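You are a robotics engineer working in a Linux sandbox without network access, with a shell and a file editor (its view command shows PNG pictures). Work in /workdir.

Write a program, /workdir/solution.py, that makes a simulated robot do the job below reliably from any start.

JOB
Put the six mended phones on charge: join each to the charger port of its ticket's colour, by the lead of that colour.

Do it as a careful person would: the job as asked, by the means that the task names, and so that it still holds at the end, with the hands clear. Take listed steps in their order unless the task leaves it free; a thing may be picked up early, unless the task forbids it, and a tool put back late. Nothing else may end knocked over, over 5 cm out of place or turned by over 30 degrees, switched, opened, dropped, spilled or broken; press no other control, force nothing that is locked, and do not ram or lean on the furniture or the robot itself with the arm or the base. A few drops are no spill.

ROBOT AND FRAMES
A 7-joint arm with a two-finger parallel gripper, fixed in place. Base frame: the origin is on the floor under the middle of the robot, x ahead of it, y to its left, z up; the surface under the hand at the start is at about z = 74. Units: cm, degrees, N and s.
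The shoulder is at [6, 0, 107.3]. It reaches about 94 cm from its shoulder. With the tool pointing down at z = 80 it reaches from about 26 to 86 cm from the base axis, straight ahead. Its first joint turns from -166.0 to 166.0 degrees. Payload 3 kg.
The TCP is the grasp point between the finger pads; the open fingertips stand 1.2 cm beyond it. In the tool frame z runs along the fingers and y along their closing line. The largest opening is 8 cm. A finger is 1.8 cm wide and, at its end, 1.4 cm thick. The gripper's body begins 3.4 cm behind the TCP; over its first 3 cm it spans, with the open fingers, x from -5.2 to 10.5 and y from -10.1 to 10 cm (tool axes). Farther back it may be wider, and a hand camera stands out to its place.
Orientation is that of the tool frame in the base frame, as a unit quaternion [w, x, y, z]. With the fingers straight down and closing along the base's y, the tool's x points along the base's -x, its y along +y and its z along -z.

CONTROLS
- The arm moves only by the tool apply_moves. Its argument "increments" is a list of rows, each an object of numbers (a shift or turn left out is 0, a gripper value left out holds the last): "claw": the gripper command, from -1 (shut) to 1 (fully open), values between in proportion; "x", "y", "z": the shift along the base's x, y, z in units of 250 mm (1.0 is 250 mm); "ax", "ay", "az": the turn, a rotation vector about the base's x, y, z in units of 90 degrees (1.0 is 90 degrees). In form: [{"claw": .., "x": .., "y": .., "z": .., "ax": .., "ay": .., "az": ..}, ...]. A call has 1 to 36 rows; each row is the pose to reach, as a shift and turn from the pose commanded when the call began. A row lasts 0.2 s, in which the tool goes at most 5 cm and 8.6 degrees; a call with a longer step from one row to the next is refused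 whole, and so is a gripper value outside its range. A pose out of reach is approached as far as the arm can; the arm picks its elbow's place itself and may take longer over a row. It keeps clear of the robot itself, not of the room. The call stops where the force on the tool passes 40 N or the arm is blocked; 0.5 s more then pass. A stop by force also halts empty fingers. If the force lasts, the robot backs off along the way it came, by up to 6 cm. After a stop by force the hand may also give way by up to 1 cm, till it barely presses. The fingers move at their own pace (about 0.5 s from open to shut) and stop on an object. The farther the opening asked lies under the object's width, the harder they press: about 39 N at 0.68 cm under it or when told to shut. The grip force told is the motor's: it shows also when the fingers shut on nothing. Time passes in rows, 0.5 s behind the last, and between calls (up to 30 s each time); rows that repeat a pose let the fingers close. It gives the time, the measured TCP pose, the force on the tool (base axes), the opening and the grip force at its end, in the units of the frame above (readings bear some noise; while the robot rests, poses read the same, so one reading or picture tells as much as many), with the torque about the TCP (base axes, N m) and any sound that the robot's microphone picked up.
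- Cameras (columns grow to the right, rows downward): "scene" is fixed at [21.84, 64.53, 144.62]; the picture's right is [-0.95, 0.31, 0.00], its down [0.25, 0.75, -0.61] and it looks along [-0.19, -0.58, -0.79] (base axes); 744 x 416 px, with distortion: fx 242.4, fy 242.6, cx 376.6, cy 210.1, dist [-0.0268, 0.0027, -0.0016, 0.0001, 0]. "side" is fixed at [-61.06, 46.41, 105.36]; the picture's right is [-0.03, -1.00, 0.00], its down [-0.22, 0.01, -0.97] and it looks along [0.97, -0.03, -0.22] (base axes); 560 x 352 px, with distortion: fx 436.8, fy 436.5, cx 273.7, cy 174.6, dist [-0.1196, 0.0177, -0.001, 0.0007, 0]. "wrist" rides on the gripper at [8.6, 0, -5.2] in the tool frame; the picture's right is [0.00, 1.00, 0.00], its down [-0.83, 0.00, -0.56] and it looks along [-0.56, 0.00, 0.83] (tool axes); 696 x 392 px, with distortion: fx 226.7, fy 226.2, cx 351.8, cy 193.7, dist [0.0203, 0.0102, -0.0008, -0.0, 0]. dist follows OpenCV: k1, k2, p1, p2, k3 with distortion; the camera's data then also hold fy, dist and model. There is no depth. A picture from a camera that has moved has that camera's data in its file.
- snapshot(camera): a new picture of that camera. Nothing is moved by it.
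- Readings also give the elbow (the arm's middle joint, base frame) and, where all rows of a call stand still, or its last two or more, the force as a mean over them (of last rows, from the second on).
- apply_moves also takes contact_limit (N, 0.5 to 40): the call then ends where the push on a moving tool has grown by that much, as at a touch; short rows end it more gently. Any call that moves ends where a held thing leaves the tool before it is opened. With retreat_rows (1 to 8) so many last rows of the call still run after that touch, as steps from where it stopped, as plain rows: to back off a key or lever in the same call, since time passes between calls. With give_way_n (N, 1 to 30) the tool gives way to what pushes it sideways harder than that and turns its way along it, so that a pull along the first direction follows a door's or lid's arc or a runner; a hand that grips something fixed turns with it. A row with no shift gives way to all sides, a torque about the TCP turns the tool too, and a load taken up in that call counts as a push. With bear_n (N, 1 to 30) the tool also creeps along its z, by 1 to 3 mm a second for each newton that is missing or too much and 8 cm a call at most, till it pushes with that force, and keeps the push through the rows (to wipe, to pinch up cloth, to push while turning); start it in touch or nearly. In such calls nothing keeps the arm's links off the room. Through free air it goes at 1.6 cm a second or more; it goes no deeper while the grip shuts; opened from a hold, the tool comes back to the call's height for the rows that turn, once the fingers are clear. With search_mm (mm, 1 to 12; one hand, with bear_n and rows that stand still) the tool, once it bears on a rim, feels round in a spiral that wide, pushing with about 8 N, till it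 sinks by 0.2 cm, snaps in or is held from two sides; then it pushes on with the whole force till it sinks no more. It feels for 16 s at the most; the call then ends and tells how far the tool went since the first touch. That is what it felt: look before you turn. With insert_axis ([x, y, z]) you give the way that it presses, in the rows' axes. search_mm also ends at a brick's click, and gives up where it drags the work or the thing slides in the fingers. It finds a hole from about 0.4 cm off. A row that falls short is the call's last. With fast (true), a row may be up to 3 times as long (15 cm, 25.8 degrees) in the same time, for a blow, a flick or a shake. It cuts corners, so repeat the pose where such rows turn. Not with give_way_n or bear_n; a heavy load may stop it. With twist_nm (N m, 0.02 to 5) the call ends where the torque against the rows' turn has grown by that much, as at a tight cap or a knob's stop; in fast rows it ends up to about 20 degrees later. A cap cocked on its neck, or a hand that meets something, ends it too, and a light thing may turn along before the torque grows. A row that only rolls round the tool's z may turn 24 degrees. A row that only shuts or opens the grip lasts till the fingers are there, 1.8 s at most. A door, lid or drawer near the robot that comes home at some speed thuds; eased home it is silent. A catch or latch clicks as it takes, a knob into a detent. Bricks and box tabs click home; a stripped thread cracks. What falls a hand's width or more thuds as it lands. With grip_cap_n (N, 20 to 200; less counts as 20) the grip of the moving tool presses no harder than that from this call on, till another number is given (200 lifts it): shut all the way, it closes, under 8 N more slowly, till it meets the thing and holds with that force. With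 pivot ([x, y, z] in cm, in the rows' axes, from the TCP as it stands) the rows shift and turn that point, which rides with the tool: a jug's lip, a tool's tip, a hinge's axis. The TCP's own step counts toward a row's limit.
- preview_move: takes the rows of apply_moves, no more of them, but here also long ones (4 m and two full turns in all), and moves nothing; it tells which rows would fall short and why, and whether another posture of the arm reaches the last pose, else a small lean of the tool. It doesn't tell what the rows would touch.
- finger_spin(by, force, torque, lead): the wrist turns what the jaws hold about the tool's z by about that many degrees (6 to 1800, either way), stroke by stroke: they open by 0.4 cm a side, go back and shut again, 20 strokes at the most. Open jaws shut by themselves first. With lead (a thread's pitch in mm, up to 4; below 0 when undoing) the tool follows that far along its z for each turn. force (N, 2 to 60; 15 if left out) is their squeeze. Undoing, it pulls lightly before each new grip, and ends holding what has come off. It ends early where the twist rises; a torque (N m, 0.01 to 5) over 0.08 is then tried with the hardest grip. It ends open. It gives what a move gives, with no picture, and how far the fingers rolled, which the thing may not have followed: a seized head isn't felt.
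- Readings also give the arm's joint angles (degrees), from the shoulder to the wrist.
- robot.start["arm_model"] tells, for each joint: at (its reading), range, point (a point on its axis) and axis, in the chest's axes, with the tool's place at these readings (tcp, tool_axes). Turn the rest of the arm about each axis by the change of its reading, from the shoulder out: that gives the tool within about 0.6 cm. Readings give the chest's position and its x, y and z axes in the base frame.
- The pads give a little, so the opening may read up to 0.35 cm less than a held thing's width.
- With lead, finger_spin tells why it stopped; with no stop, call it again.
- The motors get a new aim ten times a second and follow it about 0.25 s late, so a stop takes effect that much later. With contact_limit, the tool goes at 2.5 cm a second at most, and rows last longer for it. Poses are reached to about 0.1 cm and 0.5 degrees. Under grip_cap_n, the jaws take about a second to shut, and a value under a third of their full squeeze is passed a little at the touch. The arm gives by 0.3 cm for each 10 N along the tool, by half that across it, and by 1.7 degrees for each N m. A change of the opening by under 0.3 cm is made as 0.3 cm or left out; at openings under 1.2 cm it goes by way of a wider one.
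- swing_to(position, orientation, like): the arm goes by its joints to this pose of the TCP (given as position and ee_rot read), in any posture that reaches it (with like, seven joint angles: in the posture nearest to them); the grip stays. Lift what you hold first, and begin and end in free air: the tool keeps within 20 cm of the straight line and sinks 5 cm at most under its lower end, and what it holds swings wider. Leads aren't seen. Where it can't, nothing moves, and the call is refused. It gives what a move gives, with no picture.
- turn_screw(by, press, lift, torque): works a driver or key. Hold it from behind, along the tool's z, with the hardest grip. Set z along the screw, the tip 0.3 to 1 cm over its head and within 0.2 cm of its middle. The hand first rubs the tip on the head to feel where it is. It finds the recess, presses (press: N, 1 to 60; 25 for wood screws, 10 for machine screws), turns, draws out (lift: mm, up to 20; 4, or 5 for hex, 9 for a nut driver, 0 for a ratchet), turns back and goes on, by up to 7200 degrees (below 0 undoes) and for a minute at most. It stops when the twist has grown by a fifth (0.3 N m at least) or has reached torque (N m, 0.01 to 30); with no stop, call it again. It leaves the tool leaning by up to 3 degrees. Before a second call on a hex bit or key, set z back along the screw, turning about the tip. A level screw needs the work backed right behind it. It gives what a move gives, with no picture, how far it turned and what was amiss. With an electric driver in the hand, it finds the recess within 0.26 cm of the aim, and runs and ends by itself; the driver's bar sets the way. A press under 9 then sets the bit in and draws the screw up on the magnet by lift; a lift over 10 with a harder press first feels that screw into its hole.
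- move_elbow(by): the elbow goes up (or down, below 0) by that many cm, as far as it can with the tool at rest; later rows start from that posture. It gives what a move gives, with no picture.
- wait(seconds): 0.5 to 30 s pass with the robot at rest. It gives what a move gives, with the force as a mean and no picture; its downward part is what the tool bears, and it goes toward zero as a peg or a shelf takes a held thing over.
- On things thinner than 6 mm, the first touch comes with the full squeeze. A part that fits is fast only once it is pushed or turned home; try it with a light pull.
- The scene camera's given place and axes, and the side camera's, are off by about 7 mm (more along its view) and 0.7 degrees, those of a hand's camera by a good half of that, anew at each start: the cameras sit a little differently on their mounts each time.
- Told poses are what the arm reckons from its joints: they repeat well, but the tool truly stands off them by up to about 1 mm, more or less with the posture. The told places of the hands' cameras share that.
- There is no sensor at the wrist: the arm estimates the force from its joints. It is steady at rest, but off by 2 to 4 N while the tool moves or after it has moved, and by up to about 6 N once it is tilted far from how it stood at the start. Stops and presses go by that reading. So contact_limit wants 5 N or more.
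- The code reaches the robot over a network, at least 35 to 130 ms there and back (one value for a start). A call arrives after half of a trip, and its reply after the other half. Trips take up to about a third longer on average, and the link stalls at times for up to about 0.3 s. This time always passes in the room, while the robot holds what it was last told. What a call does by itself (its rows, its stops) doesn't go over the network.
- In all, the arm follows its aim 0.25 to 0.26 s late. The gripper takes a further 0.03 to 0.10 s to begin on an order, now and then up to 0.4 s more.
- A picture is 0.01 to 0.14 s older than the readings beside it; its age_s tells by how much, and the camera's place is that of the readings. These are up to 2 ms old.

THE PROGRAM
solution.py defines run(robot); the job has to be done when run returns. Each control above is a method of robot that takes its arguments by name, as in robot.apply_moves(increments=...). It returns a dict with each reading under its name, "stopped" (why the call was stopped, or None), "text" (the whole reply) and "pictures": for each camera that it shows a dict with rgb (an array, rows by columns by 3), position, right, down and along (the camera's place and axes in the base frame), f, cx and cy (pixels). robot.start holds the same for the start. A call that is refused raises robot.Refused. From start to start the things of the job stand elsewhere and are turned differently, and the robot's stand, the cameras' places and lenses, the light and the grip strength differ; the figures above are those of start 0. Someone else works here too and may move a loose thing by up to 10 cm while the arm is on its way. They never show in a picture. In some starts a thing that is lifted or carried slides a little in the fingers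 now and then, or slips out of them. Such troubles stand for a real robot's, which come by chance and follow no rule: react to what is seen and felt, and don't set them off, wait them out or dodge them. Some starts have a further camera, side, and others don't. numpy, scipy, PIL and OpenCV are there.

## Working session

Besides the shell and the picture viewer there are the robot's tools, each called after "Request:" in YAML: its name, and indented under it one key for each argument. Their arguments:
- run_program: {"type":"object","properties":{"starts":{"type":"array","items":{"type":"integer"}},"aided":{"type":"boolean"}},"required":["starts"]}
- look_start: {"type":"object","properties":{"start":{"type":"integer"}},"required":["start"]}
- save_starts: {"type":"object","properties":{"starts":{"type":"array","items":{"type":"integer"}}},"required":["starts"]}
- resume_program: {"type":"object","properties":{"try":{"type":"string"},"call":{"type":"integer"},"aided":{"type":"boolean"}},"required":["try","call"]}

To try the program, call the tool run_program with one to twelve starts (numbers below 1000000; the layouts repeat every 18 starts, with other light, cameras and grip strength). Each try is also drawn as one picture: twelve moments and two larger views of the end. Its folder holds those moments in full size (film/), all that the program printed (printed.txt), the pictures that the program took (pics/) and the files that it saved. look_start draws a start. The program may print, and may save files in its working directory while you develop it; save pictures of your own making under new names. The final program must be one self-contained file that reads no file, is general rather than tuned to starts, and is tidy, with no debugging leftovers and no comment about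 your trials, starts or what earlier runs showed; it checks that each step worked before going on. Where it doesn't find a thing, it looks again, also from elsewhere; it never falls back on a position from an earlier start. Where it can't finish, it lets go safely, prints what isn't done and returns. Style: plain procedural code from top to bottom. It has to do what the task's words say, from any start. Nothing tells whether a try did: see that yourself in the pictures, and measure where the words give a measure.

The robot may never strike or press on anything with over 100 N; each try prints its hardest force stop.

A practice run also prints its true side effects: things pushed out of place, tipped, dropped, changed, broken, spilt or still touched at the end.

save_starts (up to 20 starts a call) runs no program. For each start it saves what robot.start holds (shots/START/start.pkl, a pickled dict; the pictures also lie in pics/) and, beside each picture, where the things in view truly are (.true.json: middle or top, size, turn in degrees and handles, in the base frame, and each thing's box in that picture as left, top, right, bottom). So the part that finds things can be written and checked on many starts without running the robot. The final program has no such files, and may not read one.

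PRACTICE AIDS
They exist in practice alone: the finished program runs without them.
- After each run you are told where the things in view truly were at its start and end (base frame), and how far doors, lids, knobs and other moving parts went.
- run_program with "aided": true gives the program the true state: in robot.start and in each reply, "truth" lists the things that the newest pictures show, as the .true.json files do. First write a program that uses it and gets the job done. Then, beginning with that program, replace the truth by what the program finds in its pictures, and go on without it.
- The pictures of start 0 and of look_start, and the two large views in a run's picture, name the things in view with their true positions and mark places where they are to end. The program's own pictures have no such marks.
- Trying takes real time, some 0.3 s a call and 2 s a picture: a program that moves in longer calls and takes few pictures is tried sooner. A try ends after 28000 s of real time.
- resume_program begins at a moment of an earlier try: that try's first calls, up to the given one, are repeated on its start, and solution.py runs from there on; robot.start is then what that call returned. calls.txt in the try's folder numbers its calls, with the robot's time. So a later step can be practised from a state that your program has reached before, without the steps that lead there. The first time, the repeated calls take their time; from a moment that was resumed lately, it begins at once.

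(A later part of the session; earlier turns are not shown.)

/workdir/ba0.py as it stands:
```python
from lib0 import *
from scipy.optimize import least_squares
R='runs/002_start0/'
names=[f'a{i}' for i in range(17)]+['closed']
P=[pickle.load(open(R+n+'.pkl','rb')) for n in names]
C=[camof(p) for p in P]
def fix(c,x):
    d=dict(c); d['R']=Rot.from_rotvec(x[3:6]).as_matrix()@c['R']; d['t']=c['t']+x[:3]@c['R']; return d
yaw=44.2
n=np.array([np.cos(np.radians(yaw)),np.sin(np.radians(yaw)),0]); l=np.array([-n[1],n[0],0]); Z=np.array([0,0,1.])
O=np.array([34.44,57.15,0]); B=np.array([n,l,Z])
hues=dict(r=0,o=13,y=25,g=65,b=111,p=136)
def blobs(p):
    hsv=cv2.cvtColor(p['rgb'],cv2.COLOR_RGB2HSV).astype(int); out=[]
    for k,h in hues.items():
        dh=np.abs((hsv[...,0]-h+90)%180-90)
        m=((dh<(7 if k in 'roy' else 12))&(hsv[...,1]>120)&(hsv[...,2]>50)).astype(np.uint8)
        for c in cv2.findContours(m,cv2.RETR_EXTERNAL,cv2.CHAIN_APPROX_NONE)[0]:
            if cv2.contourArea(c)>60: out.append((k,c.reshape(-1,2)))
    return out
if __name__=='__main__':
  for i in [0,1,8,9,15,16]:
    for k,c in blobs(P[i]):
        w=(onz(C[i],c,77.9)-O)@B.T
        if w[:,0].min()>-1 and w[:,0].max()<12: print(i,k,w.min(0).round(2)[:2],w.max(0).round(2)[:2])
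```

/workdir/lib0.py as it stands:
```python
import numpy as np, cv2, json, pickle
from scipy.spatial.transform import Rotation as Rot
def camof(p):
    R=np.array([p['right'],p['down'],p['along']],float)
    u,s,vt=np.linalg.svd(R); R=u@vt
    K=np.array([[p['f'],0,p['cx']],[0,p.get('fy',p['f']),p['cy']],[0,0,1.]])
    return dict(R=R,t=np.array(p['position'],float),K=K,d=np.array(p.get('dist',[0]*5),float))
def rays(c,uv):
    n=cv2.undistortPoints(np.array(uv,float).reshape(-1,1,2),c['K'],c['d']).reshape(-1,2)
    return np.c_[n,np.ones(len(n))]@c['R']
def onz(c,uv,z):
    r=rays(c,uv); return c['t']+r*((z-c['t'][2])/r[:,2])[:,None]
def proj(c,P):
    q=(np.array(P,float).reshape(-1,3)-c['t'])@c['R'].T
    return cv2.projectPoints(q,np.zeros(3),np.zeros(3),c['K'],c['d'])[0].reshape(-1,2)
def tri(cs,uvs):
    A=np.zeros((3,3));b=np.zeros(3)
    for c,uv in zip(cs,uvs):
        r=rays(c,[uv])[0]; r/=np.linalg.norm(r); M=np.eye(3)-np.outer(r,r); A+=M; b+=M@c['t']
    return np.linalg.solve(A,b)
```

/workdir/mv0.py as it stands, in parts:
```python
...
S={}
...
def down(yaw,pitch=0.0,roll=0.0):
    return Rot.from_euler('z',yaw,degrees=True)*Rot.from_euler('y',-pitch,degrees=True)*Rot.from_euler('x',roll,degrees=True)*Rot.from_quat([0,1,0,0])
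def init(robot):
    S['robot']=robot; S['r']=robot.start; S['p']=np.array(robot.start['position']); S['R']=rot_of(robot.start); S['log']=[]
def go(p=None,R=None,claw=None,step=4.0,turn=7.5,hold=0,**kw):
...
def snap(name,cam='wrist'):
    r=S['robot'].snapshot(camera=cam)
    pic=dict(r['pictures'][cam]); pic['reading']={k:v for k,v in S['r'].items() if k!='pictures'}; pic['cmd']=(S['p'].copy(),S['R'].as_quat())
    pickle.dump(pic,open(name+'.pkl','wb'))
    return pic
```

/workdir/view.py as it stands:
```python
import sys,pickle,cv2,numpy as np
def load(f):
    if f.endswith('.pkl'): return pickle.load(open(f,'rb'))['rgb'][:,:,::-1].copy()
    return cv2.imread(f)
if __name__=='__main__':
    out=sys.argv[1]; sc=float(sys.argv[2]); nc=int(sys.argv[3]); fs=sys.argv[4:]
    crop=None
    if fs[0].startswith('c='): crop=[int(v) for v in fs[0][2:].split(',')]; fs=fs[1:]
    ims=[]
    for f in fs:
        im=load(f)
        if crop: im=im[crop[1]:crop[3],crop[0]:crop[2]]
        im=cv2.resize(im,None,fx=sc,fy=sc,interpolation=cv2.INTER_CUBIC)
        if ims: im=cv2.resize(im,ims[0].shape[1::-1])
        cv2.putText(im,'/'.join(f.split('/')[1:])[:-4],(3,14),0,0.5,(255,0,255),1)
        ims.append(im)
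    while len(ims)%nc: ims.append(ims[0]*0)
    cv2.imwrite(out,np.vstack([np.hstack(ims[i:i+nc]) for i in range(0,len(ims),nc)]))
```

```bash
cd /workdir; cat > ba2.py <<'E'
from ba0 import *
from scipy.ndimage import map_coordinates
import sys
# params
par=dict(ex=0,ey=0,ez=0,rx=0,ry=0,rz=0, cyaw=0,ca=1.2,cb=-1.0,pitch=3.1,pz=76.52,pw=1.45,ph=0.68,fz=78.15,fw=2.5,fh=1.1,ta=1.3,tz=79.35,tw=2.75,th=2.4,kw=5.1,kh=5.65,qw=1.05,qh=0.45)
tb=dict(g=14.1,r=22.65,y=31.1,p=-15.7,o=-24.0,b=-32.3)
for k,v in tb.items():
    par.update({k+'a':5.2,k+'b':v,k+'z':77.33,k+'yaw':0,k+'qa':0.5,k+'qb':v,k+'qz':76.98})
keys=list(par); x0=np.array([par[k] for k in keys],float)
def rect(c,u,v,w,h,cut):
    pts=[];nr=[]
    for s in (-1,1):
        for t in np.linspace(-cut,cut,7):
            pts.append(c+u*s*w/2+v*t*h/2); nr.append(u*s)
            pts.append(c+v*s*h/2+u*t*w/2); nr.append(v*s)
    return np.array(pts),np.array(nr)
def model(x):
    q=dict(zip(keys,x)); out=[]
    def fr(y):
        y=np.radians(y); return np.array([np.cos(y),np.sin(y),0]),np.array([-np.sin(y),np.cos(y),0])
    a,b=fr(q['cyaw'])
    for i,k in enumerate('pbgyor'):
        c=np.array([q['ca'],q['cb'],0])+b*(i-2.5)*q['pitch']
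        out.append(('rim',k,*rect(c+Z*q['pz'],b,Z,q['pw'],q['ph'],.5)))
        out.append(('col',k,*rect(c+Z*q['fz'],b,Z,q['fw'],q['fh'],.55)))
        out.append(('col',k,*rect(c+Z*q['tz']+a*q['ta']+a*0.3,b,a,q['tw'],q['th'],.55)))
    for k in tb:
        a,b=fr(q[k+'yaw'])
        out.append(('col',k,*rect(np.array([q[k+'a'],q[k+'b'],q[k+'z']]),b,a,q['kw'],q['kh'],.8)))
        out.append(('rim',k,*rect(np.array([q[k+'qa'],q[k+'qb'],q[k+'qz']]),b,Z,q['qw'],q['qh'],.5)))
    kinds=sum([[(o[0],o[1])]*len(o[2]) for o in out],[])
    return kinds,np.vstack([o[2] for o in out])@B+O,np.vstack([o[3] for o in out])@B
cols=dict(r=(190,40,35),o=(210,110,30),y=(215,185,30),g=(40,140,60),b=(40,80,180),p=(115,55,160))
fm=np.zeros((392,696),np.uint8)
cv2.fillPoly(fm,[(np.array([(600,705),(740,705),(745,830),(700,910),(640,910),(520,1030),(530,1100),(180,1100),(530,810)])/2.8).astype(np.int32),(np.array([(1235,710),(1385,710),(1450,820),(1790,1100),(1440,1100),(1470,1045),(1335,910),(1275,910),(1235,800)])/2.8).astype(np.int32)],1)
def measure(x,rng):
    kinds,W,N=model(x); obs=[]
    for i,p in enumerate(P[:17]):
        c=fix(C[i],x[:6]); dep=(W-c['t'])@c['R'][2]
        uv=proj(c,W); 
        Tn=np.cross(N,np.where((np.abs(N[:,2:])>.5)|np.array([[abs(W[j,2]-76.7)<.55 or (abs(W[j,2]-78.15)<.7 and abs((W[j]-O)@n-1.2)<.5)] for j in range(len(W))]),n,Z))
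        tt=proj(c,W+Tn*.02)-uv; tt/=np.linalg.norm(tt,axis=1)[:,None]; nn=np.c_[tt[:,1],-tt[:,0]]
        d=((proj(c,W+N*.02)-uv)*nn).sum(1)/.02; nn*=np.sign(d)[:,None]; d=np.abs(d)
        im=p['rgb'].astype(float)
        for j in range(len(W)):
            u,v=uv[j]
            if dep[j]<3 or not(8<u<688 and 8<v<386) or fm[int(v),int(u)]: continue
            kind,k=kinds[j]
            if d[j]<(10 if kind=='rim' else 5): continue
            s=np.arange(-rng,rng+.01,.25); pr=np.array([map_coordinates(im[...,ch],[v+s*nn[j,1],u+s*nn[j,0]],order=1) for ch in range(3)]).T
            if kind=='rim':
                g=pr.mean(1); m=np.argmax(g)
                if m<4 or m>len(s)-5 or g[m]-max(g[max(m-7,0)],g[min(m+7,len(s)-1)])<12: continue
                w=np.clip(g[m-4:m+5]-g[m-4:m+5].min(),0,None)**2; e=(w*s[m-4:m+5]).sum()/w.sum()
            else:
                cc=np.array(cols[k],float); cc-=cc.mean(); cc/=np.linalg.norm(cc); g=-np.gradient(pr@cc); m=np.argmax(g)
                if m<4 or m>len(s)-5 or g[m]<2: continue
                w=np.clip(g[m-4:m+5],0,None)**2; e=(w*s[m-4:m+5]).sum()/w.sum()
            obs.append((i,j,u+e*nn[j,0],v+e*nn[j,1],*nn[j]))
    return np.array(obs)
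def res(x,obs):
    _,W,_=model(x); r=np.zeros(len(obs))
    for i in range(17):
        m=obs[:,0]==i
        if m.any(): r[m]=((proj(fix(C[i],x[:6]),W[obs[m,1].astype(int)])-obs[m,2:4])*obs[m,4:]).sum(1)
    return np.r_[r,x[:3]/.4*.3,x[3:6]/.007*.3,(x-x0)[6:]*.1]
x=x0.copy()
for rng in [6,5,4,3,2.5,2.5]:
    obs=measure(x,rng); s=least_squares(res,x,args=(obs,),loss='cauchy',f_scale=.5 if rng<4 else 1,x_scale='jac',max_nfev=15); x=s.x
    print(rng,len(obs),np.median(np.abs(s.fun)))
print({k:round(float(v),4) for k,v in zip(keys,x)})
sd=np.sqrt(np.diag(np.linalg.inv(s.jac.T@s.jac)))*.3; print(sd[:6])
for i in range(17):
    m=obs[:,0]==i; r=s.fun[:len(obs)][m]; A=obs[m,4:]; print(i,m.sum(),np.median(np.abs(r)).round(2),np.linalg.lstsq(A[abs(r)<1.5],r[abs(r)<1.5])[0].round(2))
_,W,_=model(x)
for i in [3,6,1,15]:
    im=cv2.resize(P[i]['rgb'][:,:,::-1],None,fx=3,fy=3,interpolation=cv2.INTER_CUBIC)
    for u,v in proj(fix(C[i],x[:6]),W):
        if abs(u)<2000 and abs(v)<2000: cv2.circle(im,(int(u*3+1.5),int(v*3+1.5)),1,(255,0,255),-1)
    cv2.imwrite(f'v/m{i}.png',im[620:,300:1800])
cv2.imwrite('v/a.png',np.vstack([cv2.imread(f'v/m{i}.png') for i in [3,6,15]]))
E
time python3 ba2.py
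```

```text
6 175 1.1932320760724373
5 190 0.8121847644208171
4 150 0.6103674485472084
3 128 0.169676928123452
2.5 105 0.08002508226795692
2.5 105 0.09653157853523653
{'ex': -0.0206, 'ey': 0.0272, 'ez': -0.0165, 'rx': -0.003, 'ry': 0.0004, 'rz': 77.3333, 'cyaw': 0.9653, 'ca': 1.3041, 'cb': -0.9919, 'pitch': 3.1187, 'pz': 77.2967, 'pw': 1.449, 'ph': 0.5831, 'fz': 78.1483, 'fw': 1.5066, 'fh': 1.0871, 'ta': 1.2365, 'tz': 79.3534, 'tw': 2.6262, 'th': 2.338, 'kw': 5.1394, 'kh': 5.6032, 'qw': 0.8838, 'qh': 0.2471, 'ga': 5.1904, 'gb': 14.1037, 'gz': 77.3376, 'gyaw': 12.5131, 'gqa': 0.5, 'gqb': 14.1, 'gqz': 76.98, 'ra': 5.1666, 'rb': 22.3699, 'ryaw': -1.5256, 'rqa': 0.5, 'rqb': 22.65, 'rqz': 76.98, 'ya': 5.3259, 'yb': 31.1668, 'yz': 77.3594, 'yyaw': 1.8833, 'yqa': 0.5, 'yqb': 31.1, 'yqz': 76.98, 'pa': 5.2, 'pb': -15.7, 'pyaw': -0.0004, 'pqa': 0.4549, 'pqb': -15.4636, 'pqz': 77.3336, 'oa': 5.3723, 'ob': -24.4401, 'oz': 77.4307, 'oyaw': -1.1311, 'oqa': 0.5, 'oqb': -24.0, 'oqz': 76.98, 'ba': 5.2, 'bb': -32.3, 'bz': 77.33, 'byaw': 0.0, 'bqa': 0.5, 'bqb': -32.3, 'bqz': 76.98}
[0.38689282 0.11656721 0.10266973 0.00768552 0.00699414 0.00237409]
0 24 0.4 [ 1.14 -0.03]
1 16 0.46 [ 0.04 -0.13]
2 5 0.99 [ 33.49 -92.28]
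3 9 0.7 [ 0.02 -0.12]
4 5 0.34 [0.12 0.18]
5 0 nan [0. 0.]
6 0 nan [0. 0.]
7 0 nan [0. 0.]
8 7 0.11 [ 13.32 -59.48]
9 11 0.03 [-0.14 -0.09]
10 0 nan [0. 0.]
11 0 nan [0. 0.]
12 0 nan [0. 0.]
13 2 0.25 [ 1.88 -4.43]
14 8 1.23 [-1.33  0.02]
15 12 0.21 [0.19 0.22]
16 6 0.4 [-4.31 11.46]
numpy/_core/fromnumeric.py:3860: RuntimeWarning: Mean of empty slice.
  return _methods._mean(a, axis=axis, dtype=dtype,
numpy/_core/_methods.py:144: RuntimeWarning: invalid value encountered in scalar divide
  ret = ret.dtype.type(ret / rcount)

real	0m16.901s
user	0m20.689s
sys	0m0.108s
```

View /workdir/v/a.png

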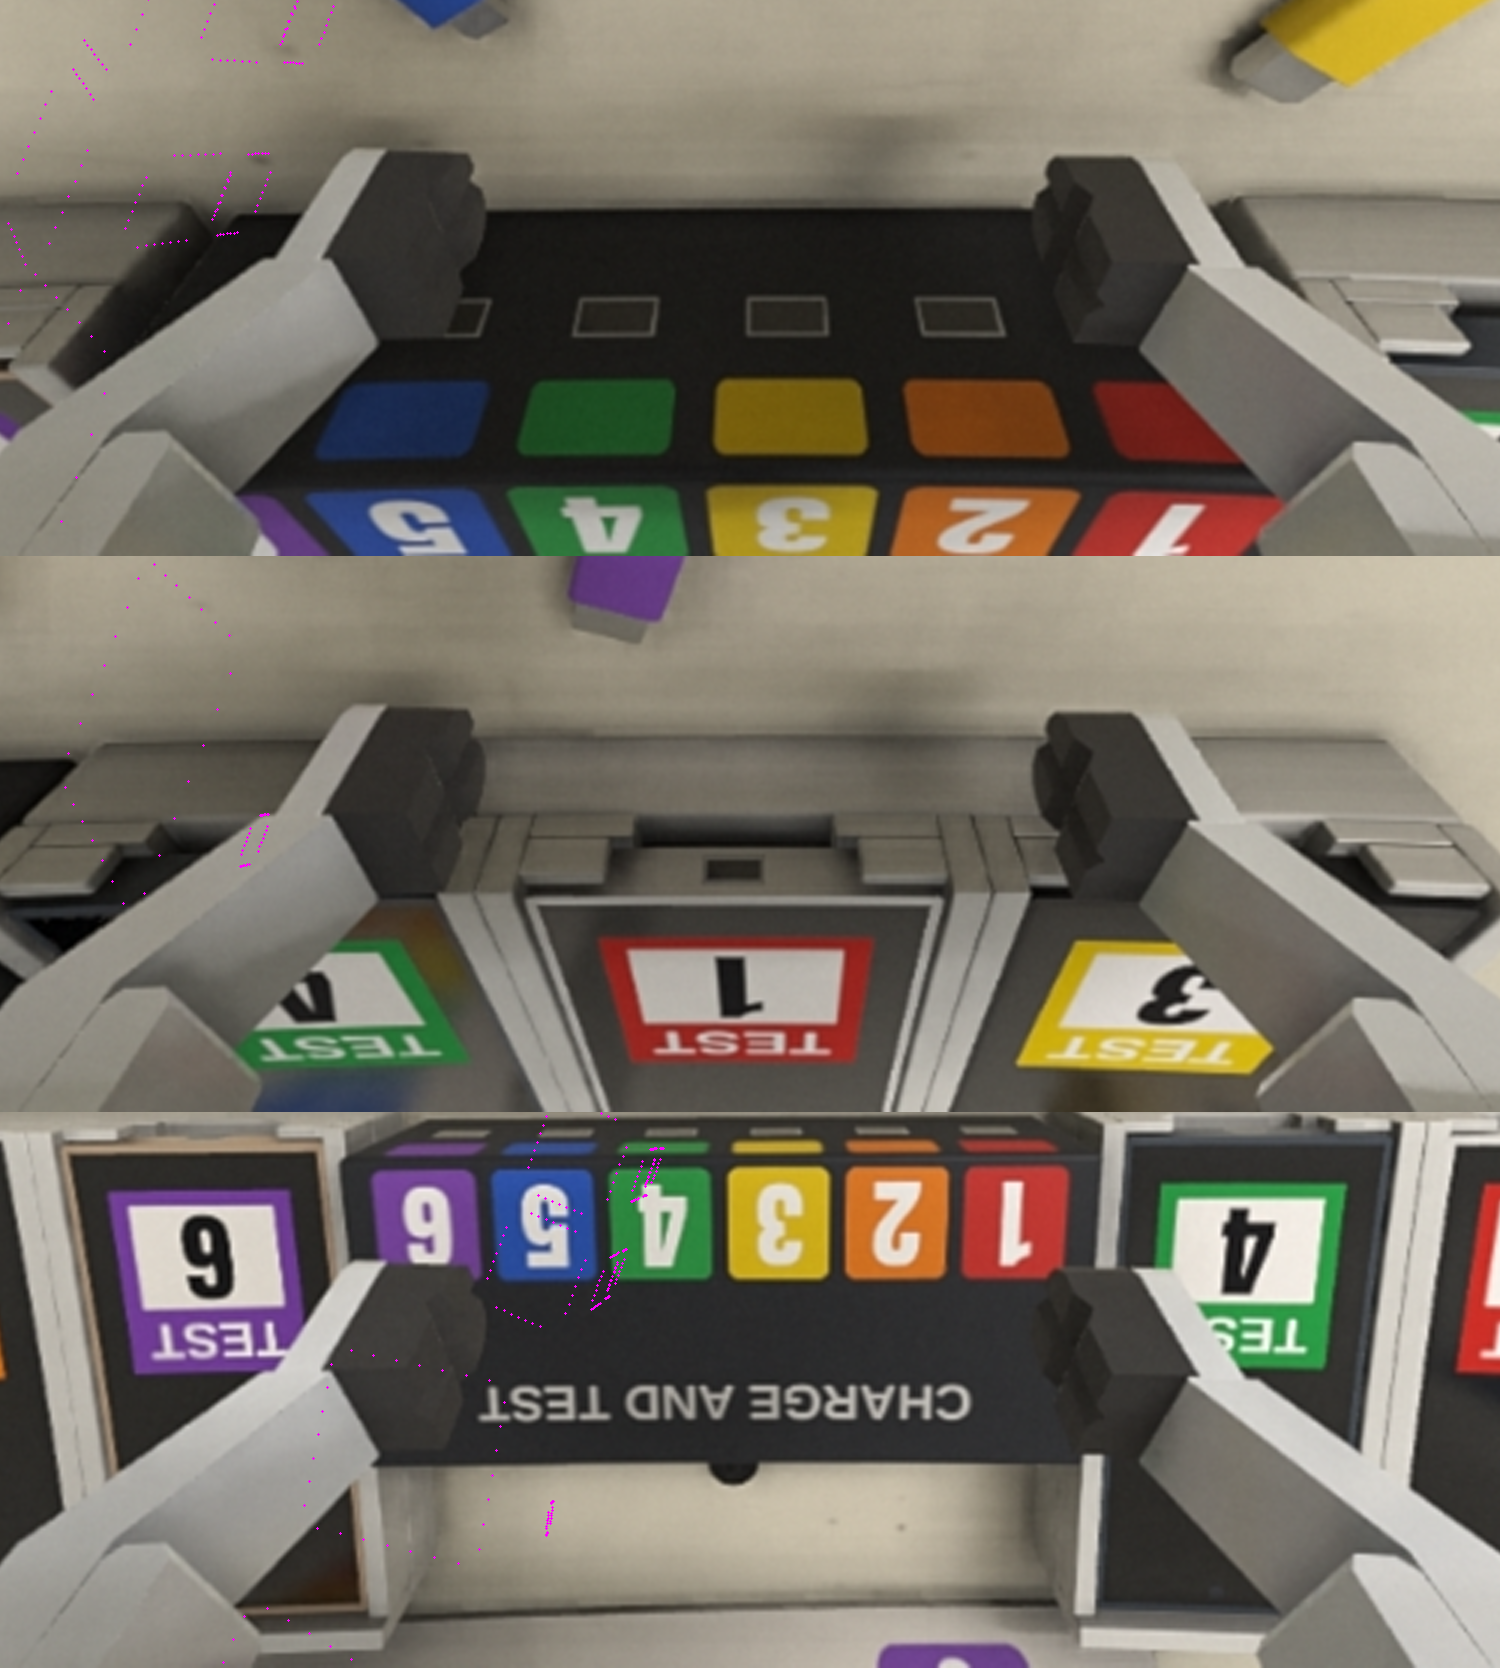

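```bash
cd /workdir; sed -i "s/rx=0,ry=0,rz=0, cyaw/wx=0,wy=0,wz=0, cyaw/; s/pz=76.52/Pz=76.52/; s/q\['pz'\]/q['Pz']/; s/th=2.4/th=3.0/; s/ta=1.3/ta=1.4/" ba2.py; time python3 ba2.py
```

```text
6 3810 0.3768408326474092
5 3882 0.4454486757185505
4 3808 0.4289962487830912
3 3621 0.39213448259447714
2.5 3375 0.36115071830116785
2.5 3375 0.36115071830116785
{'ex': 0.0109, 'ey': 0.0702, 'ez': 0.145, 'wx': 0.0009, 'wy': 0.0021, 'wz': 0.0085, 'cyaw': 0.7187, 'ca': 1.2244, 'cb': -1.0128, 'pitch': 3.1002, 'Pz': 76.5321, 'pw': 1.3855, 'ph': 0.6262, 'fz': 78.1406, 'fw': 2.4093, 'fh': 1.0779, 'ta': 1.7326, 'tz': 79.0085, 'tw': 2.6644, 'th': 3.1101, 'kw': 5.0444, 'kh': 5.7244, 'qw': 0.9873, 'qh': 0.4343, 'ga': 5.3596, 'gb': 14.0724, 'gz': 77.2148, 'gyaw': 0.6103, 'gqa': 0.4454, 'gqb': 14.0168, 'gqz': 77.0658, 'ra': 5.2378, 'rb': 22.6757, 'rz': 77.2097, 'ryaw': 0.7902, 'rqa': -2179.2385, 'rqb': 22.6497, 'rqz': -3808.3073, 'ya': 5.0641, 'yb': 31.2895, 'yz': 77.2241, 'yyaw': 0.5897, 'yqa': 0.6084, 'yqb': 31.1923, 'yqz': -4891.7392, 'pa': 5.7327, 'pb': -15.9025, 'pz': 77.2154, 'pyaw': 0.9985, 'pqa': -3821.8999, 'pqb': -15.6914, 'pqz': -2828.1418, 'oa': 5.904, 'ob': -24.5723, 'oz': 77.1753, 'oyaw': 1.0312, 'oqa': 0.5, 'oqb': -24.0, 'oqz': 76.98, 'ba': 5.7972, 'bb': -33.0057, 'bz': 77.2464, 'byaw': 0.9348, 'bqa': 0.5, 'bqb': -32.3, 'bqz': 76.98}
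[3.48506503e-01 2.33802846e-02 1.99793893e-02 3.06723995e-04
 1.21944095e-04 8.70524036e-05]
0 216 0.21 [0.1  0.21]
1 372 0.56 [0.59 0.29]
2 343 0.2 [-0.01  0.24]
3 276 0.26 [0.36 0.02]
4 274 0.21 [-0.34  0.23]
5 156 0.42 [0.09 0.51]
6 70 0.4 [0.02 0.09]
7 23 0.8 [0.61 0.7 ]
8 228 0.71 [-0.76  0.24]
9 257 0.37 [0.46 0.19]
10 21 0.92 [-0.59  0.16]
11 39 0.54 [ 0.07 -0.53]
12 117 0.33 [-0.37  0.02]
13 270 0.33 [-0.69  0.16]
14 242 0.44 [-0.17 -0.63]
15 266 0.39 [-0.22 -0.39]
16 205 0.5 [ 0.54 -0.21]
real	0m9.685s
user	0m11.655s
sys	0m0.068s
```

View /workdir/v/a.png

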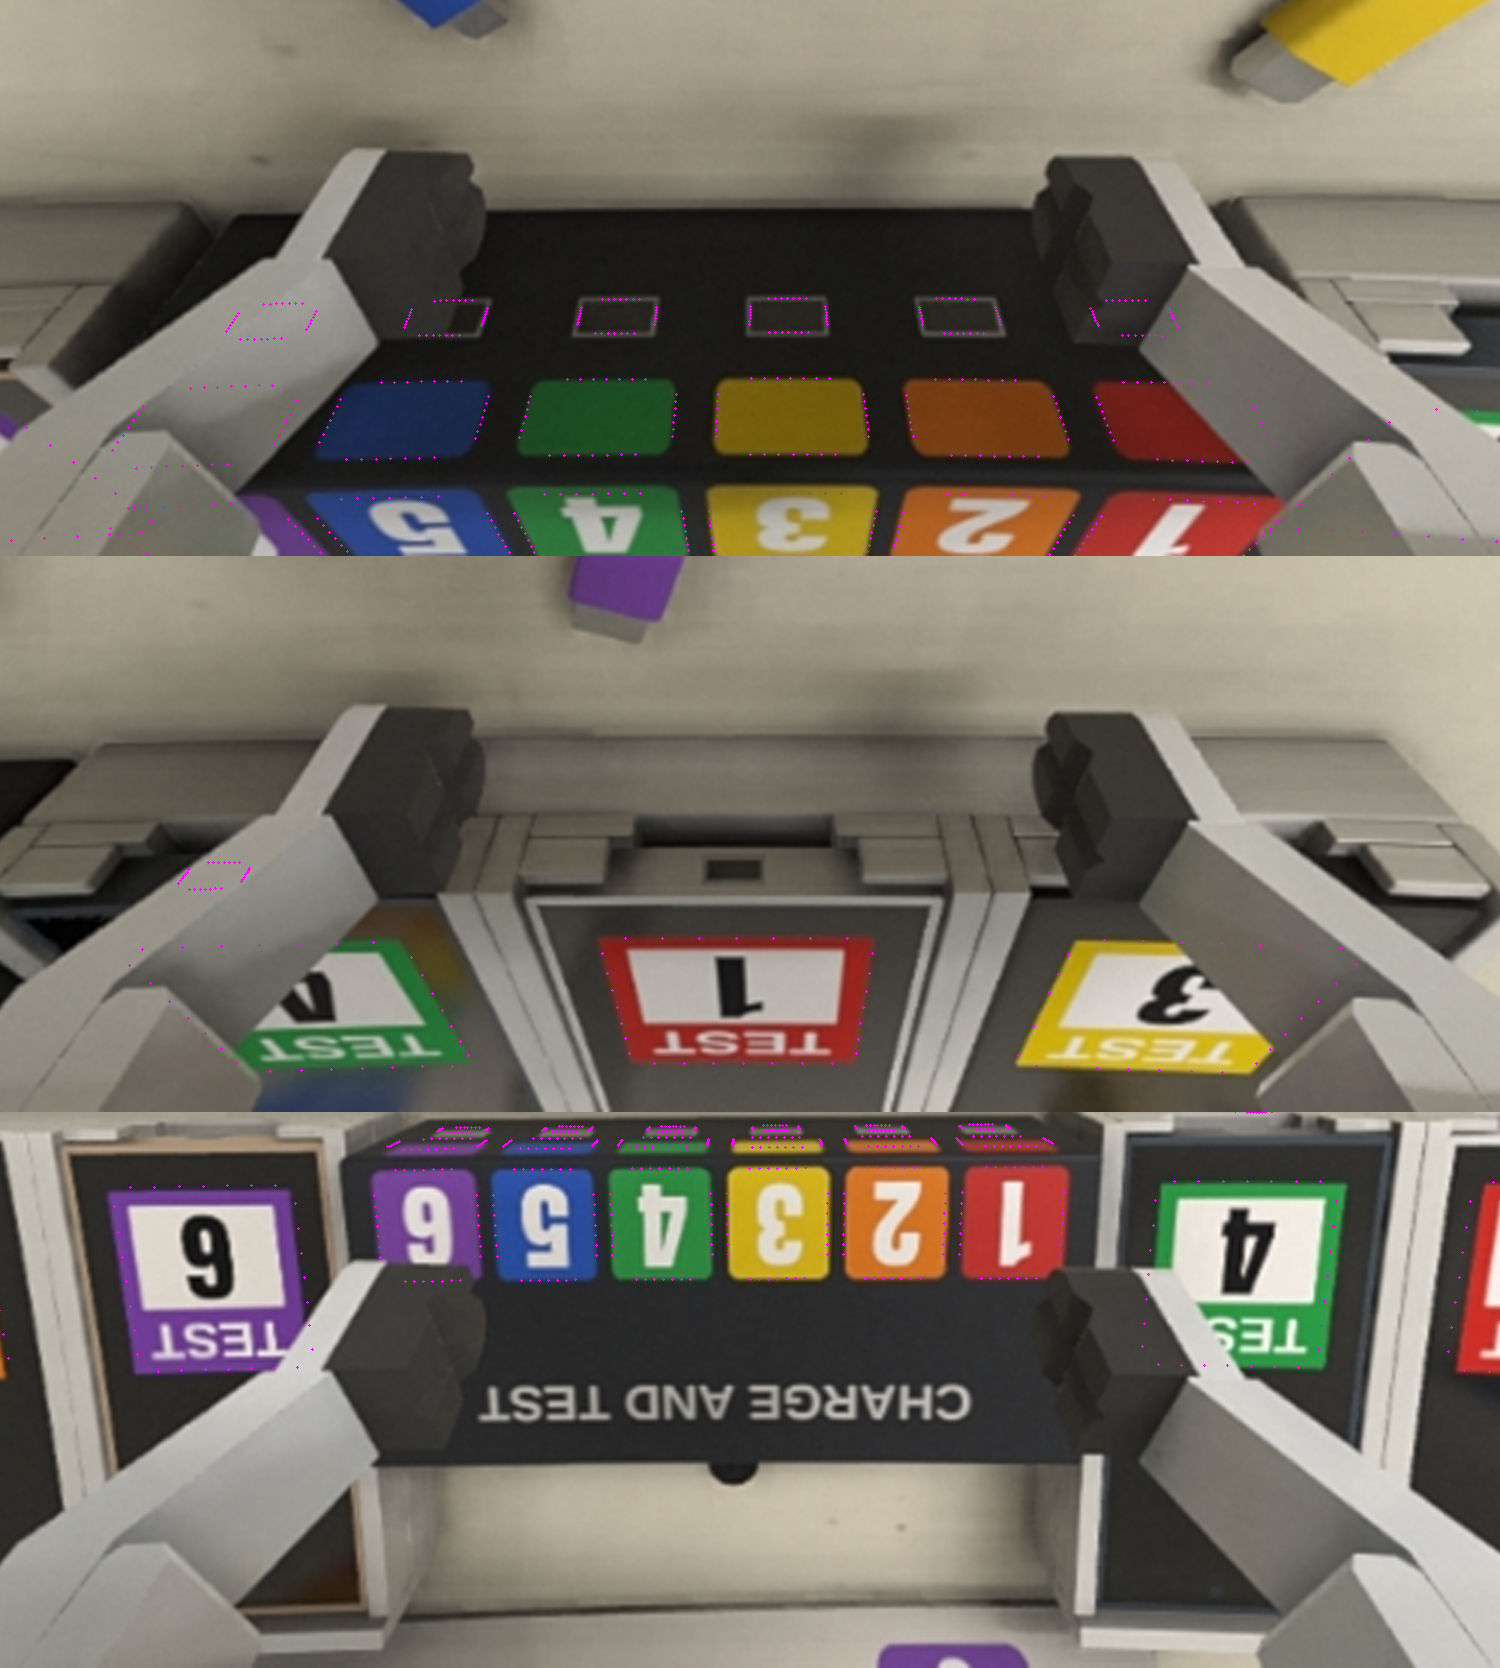

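```bash
cd /workdir; cat > m1.py <<'E'
from ba0 import *
x=np.array([0.01,0.07,0.145,0.0009,0.0021,0.0085])
c=fix(C[3],x)
f3=lambda x,y:(np.array([x,y])+.5)/2.8-.5
def pt(x,y,z): return onz(c,[f3(x,y)],z)[0]
# blue wide
A=pt(807,327,74.7);B_=pt(906,247,74.2);C_=pt(920,465,74.7);D=pt(965,494,74.62);E=pt(1024,460,74.2);F=pt(803,210,74.5)
u=(C_-A)/np.linalg.norm(C_-A); print([((p-A)@u).round(2) for p in (A,B_,C_,D,E,F)], np.linalg.norm((B_-A)[:2]))
# yellow wide
A=pt(1688,566,74.7);B_=pt(1590,502,74.2);C_=pt(1540,658,74.7);D=pt(1490,673,74.62);F=pt(1722,478,74.5)
u=(C_-A)/np.linalg.norm(C_-A); print([((p-A)@u).round(2) for p in (A,B_,C_,D,F)], np.linalg.norm((B_-A)[:2]),A,u)
# yellow slim
A=pt(1433,406,74.55);B_=pt(1357,352,74.2);C_=pt(1312,519,74.55);D=pt(1270,535,74.45);F=pt(1463,311,74.45)
u=(C_-A)/np.linalg.norm(C_-A); print([((p-A)@u).round(2) for p in (A,B_,C_,D,F)], np.linalg.norm((B_-A)[:2]),A,u)
E
python3 m1.py
cat mv0.py > solution.py; cat >> solution.py <<'E'
def info(tag,r):
    extra=[l for l in r['text'].split('\n') if not l.split(':')[0] in ('time_s','position','ee_rot','contact_force','torque','grip_width','grasp_force','joint angles','elbow','chest position','chest axes',"joints allow a turn about the tool's z of")]
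    print(tag,r['time_s'],((np.array(r['position'])-O)@B.T).round(2),(np.array(r['contact_force'])@B.T).round(1),r['torque'],r['grip_width'],r['grasp_force'],extra)
def tr(name):
    for t in S['robot'].snapshot(camera='wrist')['truth']:
        if t['name']==name: print('   ',name,((np.array(t['centre'])-O)@B.T).round(2),t['yaw'],t['tilt'])
yaw=45
n=np.array([np.cos(np.radians(yaw)),np.sin(np.radians(yaw)),0]); l=np.array([-n[1],n[0],0]); Z=np.array([0,0,1.]); B=np.array([n,l,Z])
n0=np.array([np.cos(np.radians(44.2)),np.sin(np.radians(44.2)),0]); l0=np.array([-n0[1],n0[0],0])
O=np.array([34.44,57.15,0])+1.22*n0-1.01*l0
def run(robot):
    init(robot)
    u=np.array([np.cos(np.radians(13)),np.sin(np.radians(13)),0])
    g=np.array([24.9,61.3,0])-0.1*u
    go(g+80*Z,down(13),claw=3.4/4-1,hold=2); snap('above')
    go(g+76*Z,hold=1); snap('low')
    r=go(g+74.8*Z,step=.1,contact_limit=6); info('touch',r)
    z=r['position'][2]
    r=go(g+(z+.15)*Z,hold=2); info('up',r); snap('open')
    r=go(claw=-1,hold=3); info('shut',r); snap('shut'); tr('wide yellow plug')
    zg=r['position'][2]
    r=go(g+79*Z,step=2,hold=2); info('lift',r); snap('lift'); tr('wide yellow plug')
    zi=76.5+zg-74.4
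    r=go(O+1.55*l-3.2*n+zi*Z,down(yaw),step=2,hold=2); info('pre',r); snap('pre'); tr('wide yellow plug')
    for a in [-2.6,-2.4,-2.2,-2,-1.8,-1.6,-1.4,-1.2,-1.0,-0.8]:
        r=go(O+1.55*l+a*n+zi*Z,hold=2); info(f'in {a}',r); snap(f'in{a}'); tr('wide yellow plug')
        if np.array(r['contact_force'])@n<-28: break
    r=go(claw=2.2/4-1,hold=3); info('open',r); snap('rel'); tr('wide yellow plug')
    r=go(S['p']+4*Z,step=1,hold=2); info('up',r); snap('up'); tr('wide yellow plug')
E
```

```text
[np.float64(0.0), np.float64(0.0), np.float64(2.44), np.float64(3.26), np.float64(3.46), np.float64(-1.04)] 1.5825628366074822
[np.float64(0.0), np.float64(0.03), np.float64(2.4), np.float64(3.12), np.float64(-1.14)] 1.7843113479117882 [23.13328208 61.71219837 74.7       ] [0.97356197 0.22842303 0.        ]
[np.float64(0.0), np.float64(0.0), np.float64(2.21), np.float64(2.8), np.float64(-1.05)] 1.2979888392522045 [24.61310484 56.35510808 74.55      ] [0.97336668 0.22925379 0.        ]
```

Request:
run_program:
  starts: [0]
  aided: true

```text
start 0: the program ran to its end; ended at 30 s after 52 calls; force stops 0; side effects: none; picture: runs/003_start0/film.png
truly, at the start (base frame, cm): yellow lead middle [13.6, 55.9, 74.2]; wide yellow plug middle [24.9, 61.3, 74.4], turned -77.0 degrees; slim yellow plug middle [26.0, 56.2, 74.3], turned -77.0 degrees; red lead middle [-4.4, 61.1, 74.3]; wide red plug middle [2.2, 71.4, 74.4], turned -41.0 degrees; slim red plug middle [6.0, 68.1, 74.3], turned -45.0 degrees; green lead middle [27.2, 32.8, 74.3]; wide green plug middle [37.1, 40.1, 74.5], turned -66.0 degrees; slim green plug middle [39.5, 35.2, 74.3], turned -65.0 degrees; purple lead middle [6.7, 62.3, 74.3]; wide purple plug middle [16.8, 69.3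, 74.4], turned -65.0 degrees; slim purple plug middle [19.1, 64.6, 74.3], turned -65.0 degrees; orange lead middle [47.8, 19.9, 74.2]; wide orange plug middle [50.9, 31.9, 74.4], turned -27.0 degrees; slim orange plug middle [55.5, 29.6, 74.3], turned -27.0 degrees; blue lead middle [29.5, 38.5, 74.3]
truly, at the end (base frame, cm): yellow lead middle [24.5, 48.9, 74.7]; wide yellow plug middle [34.2, 57.6, 76.4], turned -45.0 degrees; slim yellow plug middle [30.4, 57.4, 74.3], turned -18.0 degrees; red lead middle [-4.4, 61.1, 74.3]; wide red plug middle [2.2, 71.4, 74.4], turned -41.0 degrees; slim red plug middle [6.0, 68.1, 74.3], turned -45.0 degrees; green lead middle [27.2, 32.8, 74.3]; wide green plug middle [37.1, 40.1, 74.5], turned -66.0 degrees; slim green plug middle [39.5, 35.2, 74.3], turned -65.0 degrees; purple lead middle [6.7, 62.3, 74.3]; wide purple plug middle [16.8, 69.3, 74.4], turned -65.0 degrees; slim purple plug middle [19.1, 64.6, 74.3], turned -65.0 degrees; orange lead middle [47.8, 19.9, 74.2]; wide orange plug middle [50.9, 31.9, 74.4], turned -27.0 degrees; slim orange plug middle [55.5, 29.6, 74.3], turned -27.0 degrees; blue lead middle [29.5, 38.5, 74.3]
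68]']
shut 9.3 [-5.1  10.68 75.32] [ 0.1 -0.1 -0.6] [-0.01, 0.01, -0.01] 1.51 39.4 ['mean force: [0.32, 0.2, -0.3]']
    wide yellow plug [-5.02 10.71 74.4 ] -77.0 90
lift 10.8 [-5.08 10.73 78.99] [-0.1 -0.5 -1. ] [0.17, 0.02, 0.03] 1.51 39.1 ['mean force: [0.2, -0.82, -1.07]']
    wide yellow plug [-5.02 10.71 78.1 ] -77.0 90
pre 12.9 [-3.23  1.55 77.44] [-0.1  0.6 -0.2] [-0.01, -0.08, -0.1] 1.51 39.1 ['mean force: [-0.48, 0.39, -0.34]']
    wide yellow plug [-3.25  1.59 76.5 ] -45.0 90
in -2.6 14.1 [-2.61  1.52 77.42] [-2.6 -0.5  0.1] [0.25, -0.27, -0.04] 1.51 39.1 ['mean force: [-1.42, -2.13, 0.09]']
    wide yellow plug [-2.61  1.51 76.5 ] -45.0 90
in -2.4 15.4 [-2.4   1.5  77.42] [-1.3 -0.7 -0.2] [0.16, -0.08, -0.06] 1.51 39.2 ['mean force: [-0.44, -1.46, -0.24]']
    wide yellow plug [-2.33  1.51 76.5 ] -45.0 90
in -2.2 16.6 [-2.2   1.49 77.41] [-1.8 -0.4 -1.1] [0.16, -0.26, -0.01] 1.51 39.1 ['mean force: [-0.81, -1.53, -1.04]']
    wide yellow plug [-2.19  1.51 76.5 ] -45.0 90
in -2 17.9 [-2.01  1.48 77.41] [-1.2 -0.6 -0.9] [0.23, -0.05, -0.02] 1.51 38.8 ['mean force: [-0.33, -1.32, -0.86]']
    wide yellow plug [-2.05  1.51 76.5 ] -45.0 90
in -1.8 19.2 [-1.82  1.49 77.39] [-1.9  0.4 -0.3] [0.19, -0.22, -0.08] 1.51 38.9 ['mean force: [-1.48, -1.08, -0.3]']
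    wide yellow plug [-1.76  1.51 76.5 ] -45.0 90
in -1.6 20.4 [-1.67  1.56 77.33] [-1.5 -0.1 -2. ] [0.13, -0.1, 0.05] 1.51 38.9 ['mean force: [-0.97, -0.94, -1.5]']
    wide yellow plug [-1.62  1.51 76.4 ] -45.0 89
in -1.4 21.7 [-1.47  1.51 77.34] [-4.1  1.4 -3.2] [0.03, -0.16, -0.03] 1.51 39.0 ['mean force: [-3.56, -1.97, -2.88]']
    wide yellow plug [-1.48  1.51 76.4 ] -45.0 89
in -1.2 22.9 [-1.34  1.51 77.32] [-6.5 -0.  -3.3] [0.13, -0.17, 0.01] 1.51 38.9 ['mean force: [-4.72, -4.65, -3.1]']
    wide yellow plug [-1.34  1.51 76.4 ] -45.0 89
in -1.0 24.2 [-1.28  1.52 77.34] [-9.3 -0.8 -1.6] [0.14, -0.12, -0.12] 1.51 39.5 ['mean force: [-5.95, -7.05, -1.62]']
    wide yellow plug [-1.2   1.51 76.4 ] -45.0 89
in -0.8 25.5 [-1.06  1.51 77.34] [-11.2  -1.   -0.5] [0.18, -0.21, -0.06] 1.51 39.6 ['mean force: [-7.17, -8.57, -0.57]']
    wide yellow plug [-1.06  1.51 76.4 ] -45.0 89
open 27.8 [-1.06  1.51 77.34] [-2.2 -0.4 -0.2] [0.25, -0.26, -0.05] 2.2 0.1 ['mean force: [-1.41, -1.84, -0.28]']
    wide yellow plug [-1.06  1.51 76.4 ] -45.0 89
up 29.6 [-0.84  1.56 81.41] [ 0.8 -1.1 -1.9] [0.16, 0.1, -0.01] 2.2 0.1 ['mean force: [1.14, -0.46, -1.94]']
    wide yellow plug [-1.06  1.51 76.4 ] -45.0 89
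```

```bash
cd /workdir; R=runs/003_start0; head -5 $R/printed.txt; python3 view.py v/a.png 2.6 3 c=225,170,475,392 $R/low.pkl $R/open.pkl $R/shut.pkl $R/lift.pkl $R/pre.pkl $R/in-2.2.pkl $R/in-0.8.pkl $R/rel.pkl $R/up.pkl
```

```text
STOP stopped in row 12: the force on the tool changed by as much as was asked; the commanded pose now lies on the row's line, as far along as the tool got
touch 6.6 [-5.09 10.8  75.22] [0.8 0.1 1.7] [-0.01, 0.07, 0.06] 3.39 0.1 ["stopped in row 12: the force on the tool changed by as much as was asked; the commanded pose now lies on the row's line, as far along as the tool got"]
up 7.8 [-5.15 10.79 75.35] [ 1.1 -0.4  0.5] [-0.05, 0.14, 0.01] 3.39 0.0 ['mean force: [1.0, 0.57, 0.68]']
shut 9.3 [-5.1  10.68 75.32] [ 0.1 -0.1 -0.6] [-0.01, 0.01, -0.01] 1.51 39.4 ['mean force: [0.32, 0.2, -0.3]']
    wide yellow plug [-5.02 10.71 74.4 ] -77.0 90
```

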